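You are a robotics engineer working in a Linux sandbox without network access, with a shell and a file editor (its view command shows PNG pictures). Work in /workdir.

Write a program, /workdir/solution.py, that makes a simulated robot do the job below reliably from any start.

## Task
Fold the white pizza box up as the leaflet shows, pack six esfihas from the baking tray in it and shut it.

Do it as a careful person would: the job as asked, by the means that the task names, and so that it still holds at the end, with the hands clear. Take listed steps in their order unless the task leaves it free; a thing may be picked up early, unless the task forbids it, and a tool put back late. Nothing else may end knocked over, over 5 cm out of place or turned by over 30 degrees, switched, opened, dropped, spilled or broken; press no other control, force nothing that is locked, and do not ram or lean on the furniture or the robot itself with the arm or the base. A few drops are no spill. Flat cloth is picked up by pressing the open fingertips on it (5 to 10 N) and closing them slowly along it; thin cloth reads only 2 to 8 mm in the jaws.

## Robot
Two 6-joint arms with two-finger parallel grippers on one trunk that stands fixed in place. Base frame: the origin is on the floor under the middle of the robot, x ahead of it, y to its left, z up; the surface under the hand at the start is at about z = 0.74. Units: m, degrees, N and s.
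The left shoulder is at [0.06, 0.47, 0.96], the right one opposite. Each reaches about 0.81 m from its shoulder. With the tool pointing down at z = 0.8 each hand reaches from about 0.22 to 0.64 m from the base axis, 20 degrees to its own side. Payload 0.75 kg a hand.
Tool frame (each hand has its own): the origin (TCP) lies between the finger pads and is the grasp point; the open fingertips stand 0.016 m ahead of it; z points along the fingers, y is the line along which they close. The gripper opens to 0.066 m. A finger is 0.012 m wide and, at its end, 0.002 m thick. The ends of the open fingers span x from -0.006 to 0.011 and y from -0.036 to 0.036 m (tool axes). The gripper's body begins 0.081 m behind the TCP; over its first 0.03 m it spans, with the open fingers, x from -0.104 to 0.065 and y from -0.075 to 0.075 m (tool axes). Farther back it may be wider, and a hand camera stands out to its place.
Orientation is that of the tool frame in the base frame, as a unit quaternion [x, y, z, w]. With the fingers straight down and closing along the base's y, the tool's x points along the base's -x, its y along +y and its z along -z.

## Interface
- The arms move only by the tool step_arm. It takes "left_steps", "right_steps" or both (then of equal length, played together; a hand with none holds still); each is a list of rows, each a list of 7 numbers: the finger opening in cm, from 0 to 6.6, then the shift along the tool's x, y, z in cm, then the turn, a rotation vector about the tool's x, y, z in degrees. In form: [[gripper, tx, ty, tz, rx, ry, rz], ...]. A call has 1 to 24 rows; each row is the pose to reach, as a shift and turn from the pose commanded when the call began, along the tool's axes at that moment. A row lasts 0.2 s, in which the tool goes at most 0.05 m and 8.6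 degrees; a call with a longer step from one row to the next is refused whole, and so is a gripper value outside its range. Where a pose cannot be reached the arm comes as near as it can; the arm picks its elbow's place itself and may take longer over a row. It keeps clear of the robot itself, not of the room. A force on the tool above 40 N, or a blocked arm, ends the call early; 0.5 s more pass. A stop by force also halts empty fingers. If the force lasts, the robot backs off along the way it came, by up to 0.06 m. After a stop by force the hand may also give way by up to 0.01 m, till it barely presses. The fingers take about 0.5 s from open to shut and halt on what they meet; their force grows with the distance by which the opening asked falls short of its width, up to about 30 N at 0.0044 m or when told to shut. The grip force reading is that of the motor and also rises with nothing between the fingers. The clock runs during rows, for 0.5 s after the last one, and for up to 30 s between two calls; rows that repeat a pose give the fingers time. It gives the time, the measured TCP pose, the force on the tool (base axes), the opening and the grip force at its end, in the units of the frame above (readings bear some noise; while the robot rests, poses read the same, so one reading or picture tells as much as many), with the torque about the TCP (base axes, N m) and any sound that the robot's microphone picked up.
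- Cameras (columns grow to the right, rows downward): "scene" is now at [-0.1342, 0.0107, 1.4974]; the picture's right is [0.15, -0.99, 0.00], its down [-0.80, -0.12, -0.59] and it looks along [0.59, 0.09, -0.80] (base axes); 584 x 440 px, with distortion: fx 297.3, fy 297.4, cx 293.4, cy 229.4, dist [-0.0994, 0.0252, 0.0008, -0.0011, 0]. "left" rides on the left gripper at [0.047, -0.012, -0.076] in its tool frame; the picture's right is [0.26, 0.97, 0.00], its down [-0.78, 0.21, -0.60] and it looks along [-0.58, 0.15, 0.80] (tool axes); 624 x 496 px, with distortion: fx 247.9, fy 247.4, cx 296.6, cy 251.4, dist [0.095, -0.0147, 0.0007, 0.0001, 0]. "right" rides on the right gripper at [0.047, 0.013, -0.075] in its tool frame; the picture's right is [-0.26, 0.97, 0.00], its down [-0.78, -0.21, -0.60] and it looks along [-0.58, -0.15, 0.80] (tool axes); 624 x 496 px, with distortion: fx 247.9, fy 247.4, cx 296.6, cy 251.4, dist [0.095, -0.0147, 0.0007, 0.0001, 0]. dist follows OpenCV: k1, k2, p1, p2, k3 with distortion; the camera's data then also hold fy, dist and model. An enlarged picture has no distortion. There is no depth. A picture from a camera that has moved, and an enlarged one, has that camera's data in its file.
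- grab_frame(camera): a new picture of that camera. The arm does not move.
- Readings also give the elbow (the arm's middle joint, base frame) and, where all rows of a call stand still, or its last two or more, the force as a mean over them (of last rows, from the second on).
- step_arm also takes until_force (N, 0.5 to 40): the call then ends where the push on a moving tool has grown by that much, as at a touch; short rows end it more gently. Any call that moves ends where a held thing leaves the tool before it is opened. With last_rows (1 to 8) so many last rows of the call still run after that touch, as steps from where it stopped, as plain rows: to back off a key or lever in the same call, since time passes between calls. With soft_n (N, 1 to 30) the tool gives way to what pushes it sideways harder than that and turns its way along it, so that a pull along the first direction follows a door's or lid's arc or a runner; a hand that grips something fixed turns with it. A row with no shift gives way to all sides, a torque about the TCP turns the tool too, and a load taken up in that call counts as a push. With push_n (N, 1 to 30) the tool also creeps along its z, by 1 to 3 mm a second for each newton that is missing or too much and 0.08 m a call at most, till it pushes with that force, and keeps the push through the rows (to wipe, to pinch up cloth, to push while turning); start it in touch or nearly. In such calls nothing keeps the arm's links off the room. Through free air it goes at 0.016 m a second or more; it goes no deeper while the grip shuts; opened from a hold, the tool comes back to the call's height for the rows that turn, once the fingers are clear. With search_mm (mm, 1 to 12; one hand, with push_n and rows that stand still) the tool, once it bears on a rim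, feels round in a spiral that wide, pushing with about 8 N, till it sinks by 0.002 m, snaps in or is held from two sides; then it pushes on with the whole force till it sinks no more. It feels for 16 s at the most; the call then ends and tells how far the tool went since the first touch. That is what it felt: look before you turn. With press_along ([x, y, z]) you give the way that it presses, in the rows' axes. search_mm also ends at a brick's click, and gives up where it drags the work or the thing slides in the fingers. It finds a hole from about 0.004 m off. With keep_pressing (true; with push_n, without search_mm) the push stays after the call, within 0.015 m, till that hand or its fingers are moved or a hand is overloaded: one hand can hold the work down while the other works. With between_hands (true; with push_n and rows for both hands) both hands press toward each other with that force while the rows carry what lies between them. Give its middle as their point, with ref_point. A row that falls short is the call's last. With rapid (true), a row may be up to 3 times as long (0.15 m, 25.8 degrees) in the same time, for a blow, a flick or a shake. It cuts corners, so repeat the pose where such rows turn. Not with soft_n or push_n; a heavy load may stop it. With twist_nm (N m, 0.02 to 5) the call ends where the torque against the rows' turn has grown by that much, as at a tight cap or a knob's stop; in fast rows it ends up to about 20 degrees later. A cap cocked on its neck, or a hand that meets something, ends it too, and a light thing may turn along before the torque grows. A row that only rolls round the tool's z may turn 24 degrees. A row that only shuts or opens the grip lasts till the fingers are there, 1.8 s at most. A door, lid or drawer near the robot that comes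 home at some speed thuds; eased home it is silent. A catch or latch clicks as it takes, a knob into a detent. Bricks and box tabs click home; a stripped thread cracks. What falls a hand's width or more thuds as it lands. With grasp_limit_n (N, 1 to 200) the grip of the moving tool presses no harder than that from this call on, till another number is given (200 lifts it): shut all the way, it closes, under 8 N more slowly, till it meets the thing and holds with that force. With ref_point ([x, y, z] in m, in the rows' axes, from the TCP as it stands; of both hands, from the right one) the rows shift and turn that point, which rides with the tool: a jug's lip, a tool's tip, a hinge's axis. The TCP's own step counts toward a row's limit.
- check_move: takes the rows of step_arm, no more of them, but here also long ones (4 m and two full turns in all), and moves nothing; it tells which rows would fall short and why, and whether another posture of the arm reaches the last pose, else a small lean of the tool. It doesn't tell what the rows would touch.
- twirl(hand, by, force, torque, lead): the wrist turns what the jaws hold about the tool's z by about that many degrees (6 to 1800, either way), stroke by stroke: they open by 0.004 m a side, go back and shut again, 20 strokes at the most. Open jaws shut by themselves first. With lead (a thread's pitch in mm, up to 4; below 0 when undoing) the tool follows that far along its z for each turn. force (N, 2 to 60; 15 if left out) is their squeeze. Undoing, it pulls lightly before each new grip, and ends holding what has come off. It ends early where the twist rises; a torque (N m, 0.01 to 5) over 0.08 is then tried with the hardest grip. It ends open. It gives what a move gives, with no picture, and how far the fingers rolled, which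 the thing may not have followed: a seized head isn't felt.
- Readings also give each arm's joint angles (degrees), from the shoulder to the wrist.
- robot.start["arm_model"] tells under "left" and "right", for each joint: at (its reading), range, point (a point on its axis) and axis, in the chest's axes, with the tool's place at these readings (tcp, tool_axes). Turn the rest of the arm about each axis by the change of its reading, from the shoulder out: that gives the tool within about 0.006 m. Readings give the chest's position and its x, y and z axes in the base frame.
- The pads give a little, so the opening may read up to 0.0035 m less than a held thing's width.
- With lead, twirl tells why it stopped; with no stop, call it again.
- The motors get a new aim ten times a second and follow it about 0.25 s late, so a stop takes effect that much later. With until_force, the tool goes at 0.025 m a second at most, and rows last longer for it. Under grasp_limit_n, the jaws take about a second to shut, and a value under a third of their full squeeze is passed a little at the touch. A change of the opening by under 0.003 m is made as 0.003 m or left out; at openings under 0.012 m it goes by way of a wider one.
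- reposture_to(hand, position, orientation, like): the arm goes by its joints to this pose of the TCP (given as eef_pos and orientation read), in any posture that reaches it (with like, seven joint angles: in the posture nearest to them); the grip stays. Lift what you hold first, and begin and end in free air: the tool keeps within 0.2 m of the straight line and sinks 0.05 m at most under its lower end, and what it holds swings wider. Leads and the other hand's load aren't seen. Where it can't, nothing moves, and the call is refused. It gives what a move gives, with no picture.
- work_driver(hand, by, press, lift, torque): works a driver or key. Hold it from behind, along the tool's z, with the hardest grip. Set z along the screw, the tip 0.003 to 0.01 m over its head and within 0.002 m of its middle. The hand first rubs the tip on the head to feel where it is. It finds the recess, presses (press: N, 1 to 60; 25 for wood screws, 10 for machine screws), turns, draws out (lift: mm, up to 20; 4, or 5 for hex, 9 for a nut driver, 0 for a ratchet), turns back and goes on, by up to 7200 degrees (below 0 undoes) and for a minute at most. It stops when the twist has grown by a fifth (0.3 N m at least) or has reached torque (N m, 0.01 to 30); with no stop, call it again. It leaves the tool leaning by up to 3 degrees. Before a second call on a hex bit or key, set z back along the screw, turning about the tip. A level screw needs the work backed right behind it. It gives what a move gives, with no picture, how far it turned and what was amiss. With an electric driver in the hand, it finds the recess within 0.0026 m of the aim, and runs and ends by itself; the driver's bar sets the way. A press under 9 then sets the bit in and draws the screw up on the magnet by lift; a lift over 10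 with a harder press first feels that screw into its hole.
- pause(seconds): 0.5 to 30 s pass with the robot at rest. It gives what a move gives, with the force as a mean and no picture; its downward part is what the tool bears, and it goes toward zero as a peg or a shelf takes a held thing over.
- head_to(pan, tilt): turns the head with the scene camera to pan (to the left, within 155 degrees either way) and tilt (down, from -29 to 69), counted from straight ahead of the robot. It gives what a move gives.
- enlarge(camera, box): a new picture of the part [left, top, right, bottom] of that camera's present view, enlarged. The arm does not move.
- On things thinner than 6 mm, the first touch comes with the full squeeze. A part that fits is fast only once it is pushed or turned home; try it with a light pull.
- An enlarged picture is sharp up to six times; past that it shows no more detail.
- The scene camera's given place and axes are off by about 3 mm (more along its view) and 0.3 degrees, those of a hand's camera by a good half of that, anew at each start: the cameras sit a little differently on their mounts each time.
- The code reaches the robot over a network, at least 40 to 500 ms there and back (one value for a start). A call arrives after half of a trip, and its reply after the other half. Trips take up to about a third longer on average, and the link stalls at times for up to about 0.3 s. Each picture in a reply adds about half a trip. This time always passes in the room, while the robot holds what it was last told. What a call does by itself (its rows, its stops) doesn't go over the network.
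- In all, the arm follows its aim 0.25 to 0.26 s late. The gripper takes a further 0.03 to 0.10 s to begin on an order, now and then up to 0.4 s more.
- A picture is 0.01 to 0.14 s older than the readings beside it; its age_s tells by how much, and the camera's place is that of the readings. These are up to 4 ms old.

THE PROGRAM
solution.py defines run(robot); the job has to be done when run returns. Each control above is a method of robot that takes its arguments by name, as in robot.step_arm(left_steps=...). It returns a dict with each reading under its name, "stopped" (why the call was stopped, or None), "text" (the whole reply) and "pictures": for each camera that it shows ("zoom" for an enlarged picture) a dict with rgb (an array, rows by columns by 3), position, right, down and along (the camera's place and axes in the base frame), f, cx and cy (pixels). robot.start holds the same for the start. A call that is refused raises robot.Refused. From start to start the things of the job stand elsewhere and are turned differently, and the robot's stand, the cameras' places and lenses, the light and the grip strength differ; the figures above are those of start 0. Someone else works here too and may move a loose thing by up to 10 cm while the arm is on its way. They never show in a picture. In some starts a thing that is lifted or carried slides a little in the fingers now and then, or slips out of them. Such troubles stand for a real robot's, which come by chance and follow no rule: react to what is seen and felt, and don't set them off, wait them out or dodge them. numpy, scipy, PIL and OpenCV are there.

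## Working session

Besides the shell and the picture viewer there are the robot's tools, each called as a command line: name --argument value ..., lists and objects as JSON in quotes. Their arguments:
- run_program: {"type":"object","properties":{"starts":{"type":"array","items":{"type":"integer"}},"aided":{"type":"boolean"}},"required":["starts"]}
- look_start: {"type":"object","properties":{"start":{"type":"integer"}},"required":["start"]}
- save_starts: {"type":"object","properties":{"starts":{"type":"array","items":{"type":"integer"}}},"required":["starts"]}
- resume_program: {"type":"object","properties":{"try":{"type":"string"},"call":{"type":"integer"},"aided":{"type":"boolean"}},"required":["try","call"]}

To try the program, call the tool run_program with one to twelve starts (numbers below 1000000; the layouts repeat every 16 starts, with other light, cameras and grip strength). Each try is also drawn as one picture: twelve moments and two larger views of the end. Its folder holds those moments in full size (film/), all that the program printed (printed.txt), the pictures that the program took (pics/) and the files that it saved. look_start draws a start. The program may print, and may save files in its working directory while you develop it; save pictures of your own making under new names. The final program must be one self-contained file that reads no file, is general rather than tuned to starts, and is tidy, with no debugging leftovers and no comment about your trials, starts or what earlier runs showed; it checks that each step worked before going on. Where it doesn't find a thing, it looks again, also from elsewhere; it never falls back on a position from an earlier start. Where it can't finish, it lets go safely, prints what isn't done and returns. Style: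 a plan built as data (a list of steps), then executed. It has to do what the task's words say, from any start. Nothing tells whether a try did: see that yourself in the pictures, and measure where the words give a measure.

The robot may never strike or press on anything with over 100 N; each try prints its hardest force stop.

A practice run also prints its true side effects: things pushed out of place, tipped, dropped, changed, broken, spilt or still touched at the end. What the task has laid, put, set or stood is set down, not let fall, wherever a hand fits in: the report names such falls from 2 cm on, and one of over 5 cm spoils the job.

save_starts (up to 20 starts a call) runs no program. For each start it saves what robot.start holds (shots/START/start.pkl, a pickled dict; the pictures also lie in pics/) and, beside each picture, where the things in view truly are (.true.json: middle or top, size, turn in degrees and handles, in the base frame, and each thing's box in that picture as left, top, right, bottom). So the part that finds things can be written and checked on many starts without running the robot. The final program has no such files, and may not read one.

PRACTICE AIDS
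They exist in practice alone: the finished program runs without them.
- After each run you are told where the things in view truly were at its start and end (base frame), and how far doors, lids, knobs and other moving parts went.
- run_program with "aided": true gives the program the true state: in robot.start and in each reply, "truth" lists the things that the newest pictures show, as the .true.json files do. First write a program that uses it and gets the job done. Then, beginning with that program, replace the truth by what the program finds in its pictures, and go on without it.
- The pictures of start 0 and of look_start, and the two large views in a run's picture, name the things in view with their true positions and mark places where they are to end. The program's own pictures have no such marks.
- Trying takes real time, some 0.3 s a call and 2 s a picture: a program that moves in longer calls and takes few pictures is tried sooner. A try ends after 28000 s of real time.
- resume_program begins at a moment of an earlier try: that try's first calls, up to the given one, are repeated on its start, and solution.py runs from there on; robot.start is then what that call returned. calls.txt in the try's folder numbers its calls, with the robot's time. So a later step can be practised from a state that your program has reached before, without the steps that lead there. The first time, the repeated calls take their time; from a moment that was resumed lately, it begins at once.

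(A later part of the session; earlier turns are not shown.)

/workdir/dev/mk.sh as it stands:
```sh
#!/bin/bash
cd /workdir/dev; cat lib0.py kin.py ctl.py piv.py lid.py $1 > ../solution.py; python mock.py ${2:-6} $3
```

```bash
cd /workdir/src; cat d_arm.py e_room.py f_cell.py; cat mk.sh
```

```text
# ---------------------------------------------------------------- the arms

SHOULDER = {'left': np.array([60.0, 470, 960]), 'right': np.array([60.0, -470, 960])}
SIGNS = {'left': np.array([-1.0, 1, 1, -1, 1, -1]), 'right': np.ones(6)}
UPPER_ARM, FOREARM, HAND = np.array([59.55, 0, 300]), 300.0, 199.7
LOWEST, HIGHEST = np.array([-175, -104, 25, -175, -105, -175]), np.array([175, 63, 165, 175, 120, 175])
STIFFNESS = np.array([43.0, 230, 220, 70, 35, 10])  # N m / rad
PARKED = np.array([-15.0, -40, 125, 0, 45, 0])
TIP, CAMERA, OPEN = np.array([3, 0, 13.5]), np.array([47.0, 0, -76]), 66.0
HULL = np.array([(0, 36, 13), (0, -36, 13), (0, 75, -81), (0, -75, -81), (0, 75, -111), (0, -75, -111),
                 (-104, 0, -90), (65, 0, -76), (40, 0, -200), (-40, 0, -200), (0, 40, -200), (0, -40, -200)]) - TIP
# Wrist postures: bent down, bent up, or with the whole arm in one upright plane.
BENT, FLIPPED, PLANAR = 1, -1, 0

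Pose = namedtuple('Pose', 'point axes grip', defaults=[None])  # of the point between the fingertips


def forward(side, joints):
    """TCP and tool axes, and a point and the axis of each joint."""
    angles = np.moveaxis(joints * SIGNS[side], -1, 0)
    R, point, pivots, hinges = np.eye(3), SHOULDER[side], [], []
    links = {1: UPPER_ARM, 2: UP * FOREARM, 5: UP * HAND}
    for k, axis in enumerate((2, 1, 1, 2, 1, 2)):
        R = R @ about(axis, angles[k])
        pivots.append(point)
        hinges.append(R[..., axis] * SIGNS[side][k])
        point = point + R @ links.get(k, np.zeros(3))
    return point, R, np.stack(np.broadcast_arrays(*pivots), -2), np.stack(hinges, -2)


def bearing(v):
    return np.degrees(np.arctan2(v[..., 1], v[..., 0]))


def arccos(x):
    return np.degrees(np.arccos(np.clip(x, -1, 1)))


def inverse(side, tcp, axes, posture):
    """Joint angles for a tool pose; out of reach, those of the stretched arm."""
    wrist = tcp - axes[..., 2] * HAND - SHOULDER[side]
    waist, reach, upper = bearing(wrist), np.linalg.norm(wrist, axis=-1), np.linalg.norm(UPPER_ARM)
    slope, crook = arccos(wrist[..., 2] / reach), arccos(UPPER_ARM[2] / upper)
    shoulder = slope - crook - arccos((upper ** 2 + reach ** 2 - FOREARM ** 2) / (2 * upper * reach))
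    fore = slope + arccos((FOREARM ** 2 + reach ** 2 - upper ** 2) / (2 * FOREARM * reach))
    M = about(1, -fore) @ about(2, -waist) @ axes
    if posture == PLANAR:
        hand = 0 * waist, bearing(M[..., [2, 0], 2]), 0 * waist
    else:
        hand = (bearing(posture * M[..., 2]), posture * arccos(M[..., 2, 2]),
                bearing(posture * M[..., 2, :] * [-1, 1, 1]))
    return np.stack([waist, shoulder, fore - shoulder, *hand], -1) * SIGNS[side]


def sag_and_friction(side, joints):
    """How far each joint sags under the arm's weight, and how far it trails a move."""
    _, R, pivots, hinges = forward(side, joints)
    shoulder, elbow, wrist = pivots[[0, 2, 3]]
    load = np.zeros(6)
    for centre, mass, last in ((0.35 * shoulder + 0.65 * elbow, 0.8, 1), ((elbow + wrist) / 2, 0.95, 2),
                               (wrist + 90 * R[:, 2], 0.75, 5)):
        load += mass * 9.81e-3 * (np.cross(centre - pivots, -UP) * hinges).sum(1) * (np.arange(6) <= last)
    return (load * [0, 0.155, 0.145, 0.5, 0.8, 0],
            [0.33, 0.1, 0.43, 0.12, 0.13, 0.3] + abs(load) * [0, 0.08, 0, 0, 0.07, 0])


def stack(poses):
    return np.array([p.point for p in poses]), np.array([p.axes for p in poses])


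def hull_of(points, axes):
    return points[..., None, :] + HULL @ np.swapaxes(axes, -1, -2)


class Arm:
    """One arm, commanded in true poses: it allows for its measured errors, sag, friction and softness."""

    def __init__(self, cell, side):
        self.cell, self.side = cell, side
        self.error = np.zeros(15)  # joint offsets, shoulder shift, camera shift and turn
        self.posture, self.drift = BENT, np.zeros(6)
        self.sent, self.grip, self.goal = self.joints(), self.width, self.pose()

    def read(self, name):
        return self.cell.reply[self.side + '_' + name]

    @property
    def width(self):
        return 1000 * self.read('gripper_width')

    def joints(self):
        """The joint readings, made finer by the pose reading."""
        rough = np.delete(self.read('joint angles'), 2)
        fine = inverse(self.side, 1000 * np.array(self.read('eef_pos')),
                       Rotation.from_quat(self.read('orientation')).as_matrix(), BENT if rough[4] >= 0 else FLIPPED)
        return fine if abs(fine - rough).max() < 0.5 else rough

    def pose(self, joints=None):
        tcp, axes = forward(self.side, (self.joints() if joints is None else joints) + self.error[:6])[:2]
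        return Pose(tcp + axes @ TIP + self.error[6:9], axes)

    def solve(self, points, axes, posture):
        points = points - self.error[6:9]
        if posture == PLANAR:
            axes = about(2, bearing(points - SHOULDER[self.side])) @ about(1, arccos(axes[..., 2, 2]))
        return inverse(self.side, points - axes @ TIP, axes, posture) - self.error[:6]

    def slanted(self, point, tilt, grip=None):
        """The planar pose with the fingers tilted away from the shoulder."""
        azimuth = bearing(point - self.error[6:9] - SHOULDER[self.side])
        return Pose(point, about(2, azimuth) @ about(1, 180 - tilt), grip)

    def margin(self, points, axes, posture):
        """The least room along a path: degrees to the joints' limits, millimetres to things around."""
        joints = np.unwrap(self.solve(points, axes, posture), period=360, axis=-2)
        room = np.minimum(joints - LOWEST, HIGHEST - joints).min(-1)
        if posture != PLANAR:
            room = np.minimum(room, abs(joints[..., 4]) - 12)
        return np.minimum(room, self.cell.room.for_hand(points, axes)).min(-1)

    def send(self, aims, grips, **options):
        """Play joint aims and openings as rows."""
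        rows, joints, grip = [], self.sent, self.grip
        for aim, opening in zip(aims, grips):
            (p0, R0), (p1, R1) = forward(self.side, joints)[:2], forward(self.side, aim)[:2]
            count = int(max(np.linalg.norm(p1 - p0) / 44, np.linalg.norm(turn_of(R0.T @ R1)) / 8)) + 1
            rows += [[joints + (aim - joints) * k / count, grip + (opening - grip) * k / count]
                     for k in range(1, count + 1)]
            joints, grip = aim, opening
        # The gripper makes no change under 3 mm, so small ones are gathered.
        grip, last, way = self.grip, 0, 0
        for index, row in enumerate(rows):
            if abs(row[1] - grip) > 3.05:
                grip, last, way = row[1], index, np.sign(row[1] - grip)
            row[1] = grip
        if (grips[-1] - grip) * way > 0:
            for row in rows[last:]:
                row[1] = grips[-1]
        while rows:
            p0, R0 = forward(self.side, self.sent)[:2]
            played = []
            for joints, grip in rows[:24]:
                p, R = forward(self.side, joints)[:2]
                played.append(np.r_[np.clip(grip, 0, OPEN) / 10, (p - p0) @ R0 / 10, turn_of(R0.T @ R)].tolist())
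            reply = self.cell.call('step_arm', **{self.side + '_steps': played}, **options)
            stop = reply['stopped'] or ('out of reach' if 'out of reach' in reply['text'] else '')
            count = int(re.search(r'row (\d+)', stop + ' row 24').group(1))
            self.sent, self.grip = rows[:count][-1]
            rows = rows[count:] or rows[-1:] * bool(stop)
            if stop:
                self.sent = self.joints()
                if 'left the tool' not in stop:
                    self.goal = self.pose()
                    raise Retry(stop)

    def path(self, poses, push=0.0, step=12, swing=5, **options):
        """Follow poses in straight lines, pushing down (or along a vector) with that many newtons."""
        force = -UP * push if np.isscalar(push) else push
        point, axes, grip = self.goal.point, self.goal.axes, self.grip
        targets, grips = [], [grip]
        for pose in poses:
            spin, opening = turn_of(axes.T @ pose.axes), grip if pose.grip is None else pose.grip
            count = int(max(np.linalg.norm(pose.point - point) / step, np.linalg.norm(spin) / swing, 1e-3) + 0.999)
            for t in np.arange(1, count + 1) / count:
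                targets.append(self.solve(point + (pose.point - point) * t, axes @ turn(spin * t), self.posture))
                grips.append(grip + (opening - grip) * t)
            point, axes, grip = pose.point, pose.axes, opening
        before, aims = self.joints(), []
        if abs(np.diff([before] + targets, axis=0)).max() > 60 or min(q[2] for q in targets) < 15:
            raise Retry('out of reach')
        for target in targets:
            sag, friction = sag_and_friction(self.side, target)
            tcp, R, pivots, hinges = forward(self.side, target)
            give = np.degrees(np.cross(tcp + R @ TIP - pivots, force) * hinges).sum(1) / 1000 / STIFFNESS
            self.drift = np.clip(self.drift + 2 * np.clip((target - before) / 0.08, -1, 1), -1, 1)
            if not aims:
                aims.append(before - sag + 0.8 * friction * self.drift + give)
            aims.append(target - sag + friction * self.drift + give)
            before = target
        self.goal = Pose(point, axes)
        self.send(aims, grips, **options)

    def move(self, point, push=0.0, **options):
        self.path([Pose(point, self.goal.axes)], push, **options)

    def fingers(self, opening, **options):
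        self.send([self.sent], [opening], **options)

    def settle(self):
        """Take up what is left between the hand and its goal."""
        for _ in range(3):
            if np.linalg.norm(self.pose().point - self.goal.point) < 1:
                return
            target = self.solve(self.goal.point, self.goal.axes, self.posture)
            miss, (sag, friction) = target - self.joints(), sag_and_friction(self.side, target)
            way = np.sign(miss) * (abs(miss) > 0.05)
            aim = np.where(way * self.drift > 0.9, self.sent + miss, target - sag + friction * way)
            self.drift = np.where(way == 0, self.drift, way)
            self.send([np.where(way == 0, self.sent, aim)], [self.grip])

    def touch(self, pose, push):
        """Come down on a surface; returns how much higher it lies than the pose."""
        self.path([pose._replace(point=pose.point + 8 * UP)])
        self.settle()
        self.move(pose.point - 4 * UP, push, step=4)
        higher = self.pose().point[2] - pose.point[2] - 1
        self.goal = Pose(pose.point + higher * UP, pose.axes)
        return higher

    def raised(self, joints, height):
        """These joints with the shoulder swung back until the hand is above that height."""
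        tries = joints - np.outer(np.arange(0, 60, 1.5), [0, 1, 0, 0, 0, 0])
        lowest = hull_of(*self.pose(tries)[:2])[..., 2].min(-1)
        return tries[np.minimum(lowest, TABLE + height).argmax()]

    def swing_to(self, joints, grip=None):
        self.goal, self.drift = self.pose(joints), np.zeros(6)
        if abs(joints - self.joints()).max() > 1.5 or grip is not None and abs(grip - self.grip) > 3:
            self.send([joints - sag_and_friction(self.side, joints)[0]], [self.grip if grip is None else grip])

    def reposture(self, start, end, depth=0):
        aim = end - sag_and_friction(self.side, end)[0]
        tcp, axes = forward(self.side, aim)[:2]
        try:
            reply = self.cell.call('reposture_to', hand=self.side, position=(tcp / 1000).tolist(),
                                   orientation=Rotation.from_matrix(axes).as_quat().tolist(),
                                   like=np.insert(aim, 2, 0).tolist())
        except self.cell.robot.Refused as refusal:
            if depth > 2:
                raise Retry(str(refusal))
            self.reposture(start, (start + end) / 2, depth + 1)
            return self.reposture((start + end) / 2, end, depth + 1)
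        self.sent = self.joints() if reply['stopped'] else aim
        if reply['stopped']:
            raise Retry(reply['stopped'])

    def travel(self, target, grip=None):
        """Rise clear of everything, cross over and come down on these joint angles."""
        for height in (130, 200, 280, 360):
            start, end = self.raised(self.joints(), height), self.raised(target, height)
            points, axes = self.pose(np.linspace(start, end, 16))[:2]
            if hull_of(points, axes)[..., 2].min() > TABLE + 105 and self.cell.room.for_hand(points, axes).min() > 0:
                break
        self.swing_to(start)
        self.reposture(start, end)
        self.swing_to(target, grip)

    def go(self, pose, posture):
        self.posture = posture
        self.travel(self.solve(pose.point, pose.axes, posture), pose.grip)

    def park(self):
        self.travel(PARKED, OPEN)

    def let_go(self):
        """Open the fingers a little and draw them out."""
        self.fingers(min(OPEN, self.width + 12), grasp_limit_n=200)
        self.goal = self.pose()
        if self.goal.point[2] < TABLE + 80:
            self.move(self.goal.point + 10 * UP - 45 * self.goal.axes[:, 2])

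    def view(self):
        view = View(self.cell.robot.grab_frame(camera=self.side)['pictures'][self.side])
        view.joints = self.joints()
        self.place_camera(view)
        return view

    def place_camera(self, view):
        (p0, R0), (p1, R1) = (forward(self.side, view.joints + k * self.error[:6])[:2] for k in (0, 1))
        view.eye = p1 + self.error[6:9] + R1 @ ((view.stated[0] - p0) @ R0 + self.error[9:12])
        view.axes = R1 @ turn(self.error[12:]) @ R0.T @ view.stated[1]

    def viewpoints(self, target, distance, tilts):
        """Poses and postures that have the target in the part of the picture that the fingers leave free."""
        for azimuth, tilt, posture in product(range(0, 360, 30), tilts, (BENT, FLIPPED)):
            axes = about(2, azimuth) @ about(1, 180 - tilt)
            point = target + axes @ (TIP - CAMERA - distance * about(1, -14)[:, 2])
            if self.margin(point[None], axes[None], posture) > 3 and point[2] > TABLE + 90:
                yield Pose(point, axes, OPEN), posture

    def fit(self, box, views, reaches):
        """Fit the arm's errors to its pictures of the box; the last picture may be far off."""
        spread = np.array([2, 1.5, 1.5, 3, 3, 3, 8, 8, 4, 2, 2, 2, 0.3, 0.3, 0.3])
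        for reach in reaches:
            parts = []
            for view in views:
                width = reach if view is views[-1] else min(reach, 3)
                self.place_camera(view)
                matches = match_edges(view, box, width)
                _, axes, pivots, hinges = forward(self.side, view.joints + self.error[:6])
                columns = -np.c_[swing_columns(matches, hinges, pivots + self.error[6:9]), matches.gradients,
                                 matches.gradients @ axes, swing_columns(matches, axes.T, view.eye)]
                parts.append((columns * 4 / width, matches.misses * 4 / width, matches.weights))
            self.error += robust_step(*map(np.concatenate, zip(*parts)), 1, self.error, spread)
        self.place_camera(views[-1])


# ---------------------------------------------------------------- the room

GRID = np.stack(np.meshgrid(np.arange(0, 1000, 5.0), np.arange(-700, 1200, 5.0), [TABLE], indexing='ij'), -1)[:, :, 0]


def distance_from(mask):
    """Distance from a region of the grid, below zero inside it."""
    return 5 * (ndimage.distance_transform_edt(~mask) - ndimage.distance_transform_edt(mask))


def convex(mask):
    corners = cv2.convexHull(np.argwhere(mask)[:, ::-1].astype(np.int32))
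    return cv2.fillConvexPoly(np.zeros(mask.shape, np.uint8), corners, 1) > 0


def main_part(mask, weights):
    """The connected part of a mask that holds the most weight."""
    labels, count = ndimage.label(mask)
    totals = ndimage.sum(weights, labels, range(1, count + 1))
    if not np.any(totals):
        raise Retry('the table, the leaflet or the tray is not seen')
    return labels == 1 + np.argmax(totals)


class Room:
    """How far each spot on the table's level is from the table's edge, the leaflet and the tray."""

    def __init__(self):
        self.edge = self.tray = np.full(GRID.shape[:2], 999.0)
        self.leaflet = 520 - GRID[..., 0]

    def survey(self, view, box, esfihas):
        pixels = view.project(GRID)
        light, brown = view.sample(view.light, pixels), view.sample(view.brown, pixels)
        card = box.shows_face(view.eye, (GRID - view.eye).reshape(-1, 3)).reshape(light.shape)
        card = ndimage.binary_dilation(card, iterations=3)
        bare = ndimage.binary_opening((brown > 0.18) | card, iterations=3)
        bare, table = main_part(bare, card), np.zeros_like(bare)
        (x0, x1), (y0, y1) = (
            (int(np.percentile(part.argmax(0), 40)), len(part) - int(np.percentile(part[::-1].argmax(0), 40)))
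            for part in (bare[:, bare.sum(0) > 30], bare.T[:, bare.sum(1) > 60]))
        table[x0:x1, y0:y1] = True
        things = ndimage.binary_opening(table & ~((brown > 0.18) | card), iterations=2)
        food = np.zeros_like(table)
        for esfiha in esfihas:
            food |= np.linalg.norm((GRID - esfiha)[..., :2], axis=-1) < 45
        self.edge = -distance_from(table) - 10
        self.tray = distance_from(convex(main_part(things & (distance_from(food) < 60) | food, food)))
        self.leaflet = distance_from(convex(main_part(things & (self.tray > 0), (light > 0.55) & (self.edge > 0))))

    @staticmethod
    def at(field, points):
        index = np.clip(np.round((points - GRID[0, 0])[..., :2] / 5).astype(int), 0, np.array(field.shape) - 1)
        return field[index[..., 0], index[..., 1]]

    def for_hand(self, points, axes):
        """The hand's room from the robot's platform and bases and the leaflet, and a fingertip's from the table's edge."""
        hull = hull_of(points, axes)
        height = hull[..., 2] - TABLE
        platform = np.minimum(np.maximum(hull[..., 0] - 195, height - 118),
                              np.hypot(hull[..., 0] - 60, abs(hull[..., 1]) - 470) - 125)
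        leaflet = np.maximum(self.at(self.leaflet, hull) + 0.2 * height - 15, height - 290)
        footing = np.maximum(self.at(self.edge, hull), 3 * (height - 8))
        return np.minimum.reduce([platform, leaflet, footing]).min(-1)

    def for_box(self, box, places):
        """The box's room at each of these places."""
        def placed(points):
            return np.c_[places[:, :2], 0 * places[:, 0]][:, None] + points @ about(2, -places[:, 2])

        outline = box.to_box(box.rim())[::12]
        rim, middles = placed(outline), placed(np.array([(0, 0, 0), (0, 250, 0)], float))
        platform = np.where(outline[:, 2] > 20, rim[..., 0] - 175, 999)
        clear = np.minimum.reduce([self.at(self.leaflet, rim) - 10, self.at(self.tray, rim) - 5, platform])
        return np.minimum(clear.min(-1), (self.at(self.edge, middles) - [45, 10]).min(-1))


# ---------------------------------------------------------------- looking and making room

PLACES = np.array(list(product(range(270, 521, 10), range(-60, 501, 20), range(-40, 41, 10))), float)


class Cell:
    """The robot's arms, and what is known of the room and the box."""

    def __init__(self, robot):
        self.robot, self.reply, self.clicks = robot, robot.start, 0
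        self.room, self.box, self.tray = Room(), None, None
        self.left, self.right = Arm(self, 'left'), Arm(self, 'right')

    def call(self, control, **arguments):
        self.reply = getattr(self.robot, control)(**arguments)
        self.clicks += len(re.findall(r'\bclick\b', self.reply['text']))
        return self.reply

    def overview(self):
        """A picture of the whole table, with both arms out of the way."""
        for arm in (self.left, self.right):
            if abs(arm.joints() - PARKED).max() > 5:
                arm.park()
        self.call('head_to', pan=15, tilt=50)
        return View(self.robot.grab_frame(camera='scene')['pictures']['scene'])

    def survey(self):
        """Find the box, the esfihas and the free part of the table from above."""
        view = self.overview()
        box = Box((400, 220, 0), self.box and self.box.angles)
        box = refine(view, search_place(view, box, 260, 45, 12), np.full(len(NAMES), 0.01), (5, 3, 2, 2))
        esfihas = [e for e in find_esfihas(view, (450, -150), 330) if abs(box.to_box(e)[:2]).max() > 110]
        if agreement(view, box) < 0.35:
            raise Retry('the box is not seen')
        if self.tray is None or len(esfihas) > 3:
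            self.room.survey(view, box, esfihas)
            self.tray = np.median(esfihas, 0)
        self.box = box

    def measure(self, arm, count):
        """Measure an arm's errors from pictures of the box, taken in postures as unlike as can be."""
        choices = [choice for spot in product((-90, 90), (-120, 120, 320), [0])
                   for choice in arm.viewpoints(self.box.to_world(spot), 230, (-25, 0, 20, 40))]
        if len(choices) < count:
            raise Retry('the hand cannot get a view of the box')
        joints = np.array([arm.solve(pose.point, pose.axes, posture) for pose, posture in choices])
        joints *= [3, 3, 2, 0.6, 1, 0.6]
        nearest, views = -np.linalg.norm(joints - np.median(joints, 0), axis=1), []
        arm.error[:] = 0
        for index in range(count):
            pick = nearest.argmax()
            distance = np.linalg.norm(joints - joints[pick], axis=1)
            nearest = np.minimum(nearest, distance) if index else distance
            arm.go(*choices[pick])
            views.append(arm.view())
            arm.fit(self.box, views, (40, 30, 20, 12, 8, 5, 3))
        arm.fit(self.box, views, (3, 2, 2))
        if min(agreement(view, self.box) for view in views) < 0.45:
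            raise Retry('the pictures of the box do not agree')

    def look(self, spot=(0, 0), facing=(0, 0), ranges=None):
        """Match the box anew from above a spot on it, looking along or against the facing direction."""
        arm = self.left
        for attempt in range(3):
            target = self.box.to_world([*spot, 10])
            choices = [choice for inset in (0, 60, 120) for choice in arm.viewpoints(
                target + inset * unit(SHOULDER['left'] - target) * [1, 1, 0], 230 + 40 * attempt, (0, 15))]
            if choices:
                def cost(choice):
                    pose, posture = choice
                    sight = target - pose.point - pose.axes @ (CAMERA - TIP)
                    travel = abs(arm.solve(pose.point, pose.axes, posture) - arm.joints()).max()
                    return (travel / 100 + 2 * max(0, sight @ self.box.axes[:, :2] @ facing / 20)
                            + arccos(unit(sight) @ pose.axes @ about(1, -14)[:, 2]) / 2)

                arm.go(*sorted(choices, key=cost)[min(attempt, len(choices) - 1)])
                box = locate(arm.view(), self.box, ranges or {})
                if box:
                    self.box = box
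                    return
            if attempt:
                self.survey()
        raise Retry('the box is not seen')

    def approach(self, hover, posture):
        """Bring the left hand over its work, and make sure from there that the box is still in place."""
        self.left.go(hover(), posture)
        view = self.left.view()
        box = refine(view, self.box, GIVE / 2, (10, 6, 3, 2), leeway=(2, 2, 0.5))
        if agreement(view, box) > 0.5:
            self.box = box
            return
        before = self.box.place
        self.look()
        if abs(self.box.place - before).max() > 3:
            raise Retry('the box has moved')
        self.left.go(hover(), posture)

    def margins(self, arm, poses, posture, places):
        """The room that the arm would have for these poses with the box at each of these places."""
        points, axes = stack(poses)
        spin = about(2, places[:, 2] - self.box.place[2])
        points = (points - self.box.origin) @ np.swapaxes(spin, 1, 2) + TABLE * UP
        return arm.margin(points + np.c_[places[:, :2], 0 * places[:, 0]][:, None], spin[:, None] @ axes, posture)

    def free_places(self):
        """The places with room for the box, and no less on the way there than it has now."""
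        now = min(0, self.room.for_box(self.box, self.box.place[None])[0])
        places = PLACES[self.room.for_box(self.box, PLACES) > 3]
        for share in (0.33, 0.66):
            places = places[self.room.for_box(self.box, places + share * (self.box.place - places)) > now - 5]
        return places

    def choose(self, options, poses):
        """The option and posture that leave the left arm most room for its poses.

        Raises Misplaced when there is too little room here and clearly more elsewhere.
        """
        paths = [(option, posture, poses(option)) for option in options for posture in (BENT, FLIPPED)]
        here = [self.margins(self.left, path, posture, self.box.place[None])[0] for _, posture, path in paths]
        best = np.argmax(np.minimum(here, 12) - 0.2 * np.arange(len(paths)))
        if here[best] < 2:
            places = self.free_places()
            there = np.max([self.margins(self.left, path, posture, places) for _, posture, path in paths], 0)
            effort = abs(places - self.box.place) @ [0.015, 0.015, 0.03] + 0.03 * abs(places[:, 2])
            pick = np.argmax(np.minimum(there, 12) - effort)
            if there[pick] > here[best] + 5 or here[best] < -6:
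                raise Misplaced(places[pick], here[best])
        return paths[best][:2]


#!/bin/bash
# mk.sh [extra files]: builds solution.py from the parts, plus extras (debug)
cd /workdir/src; cat [a-r]_*.py "$@" > ../solution.py; python -c "compile(open('../solution.py').read(),'s','exec')"
```

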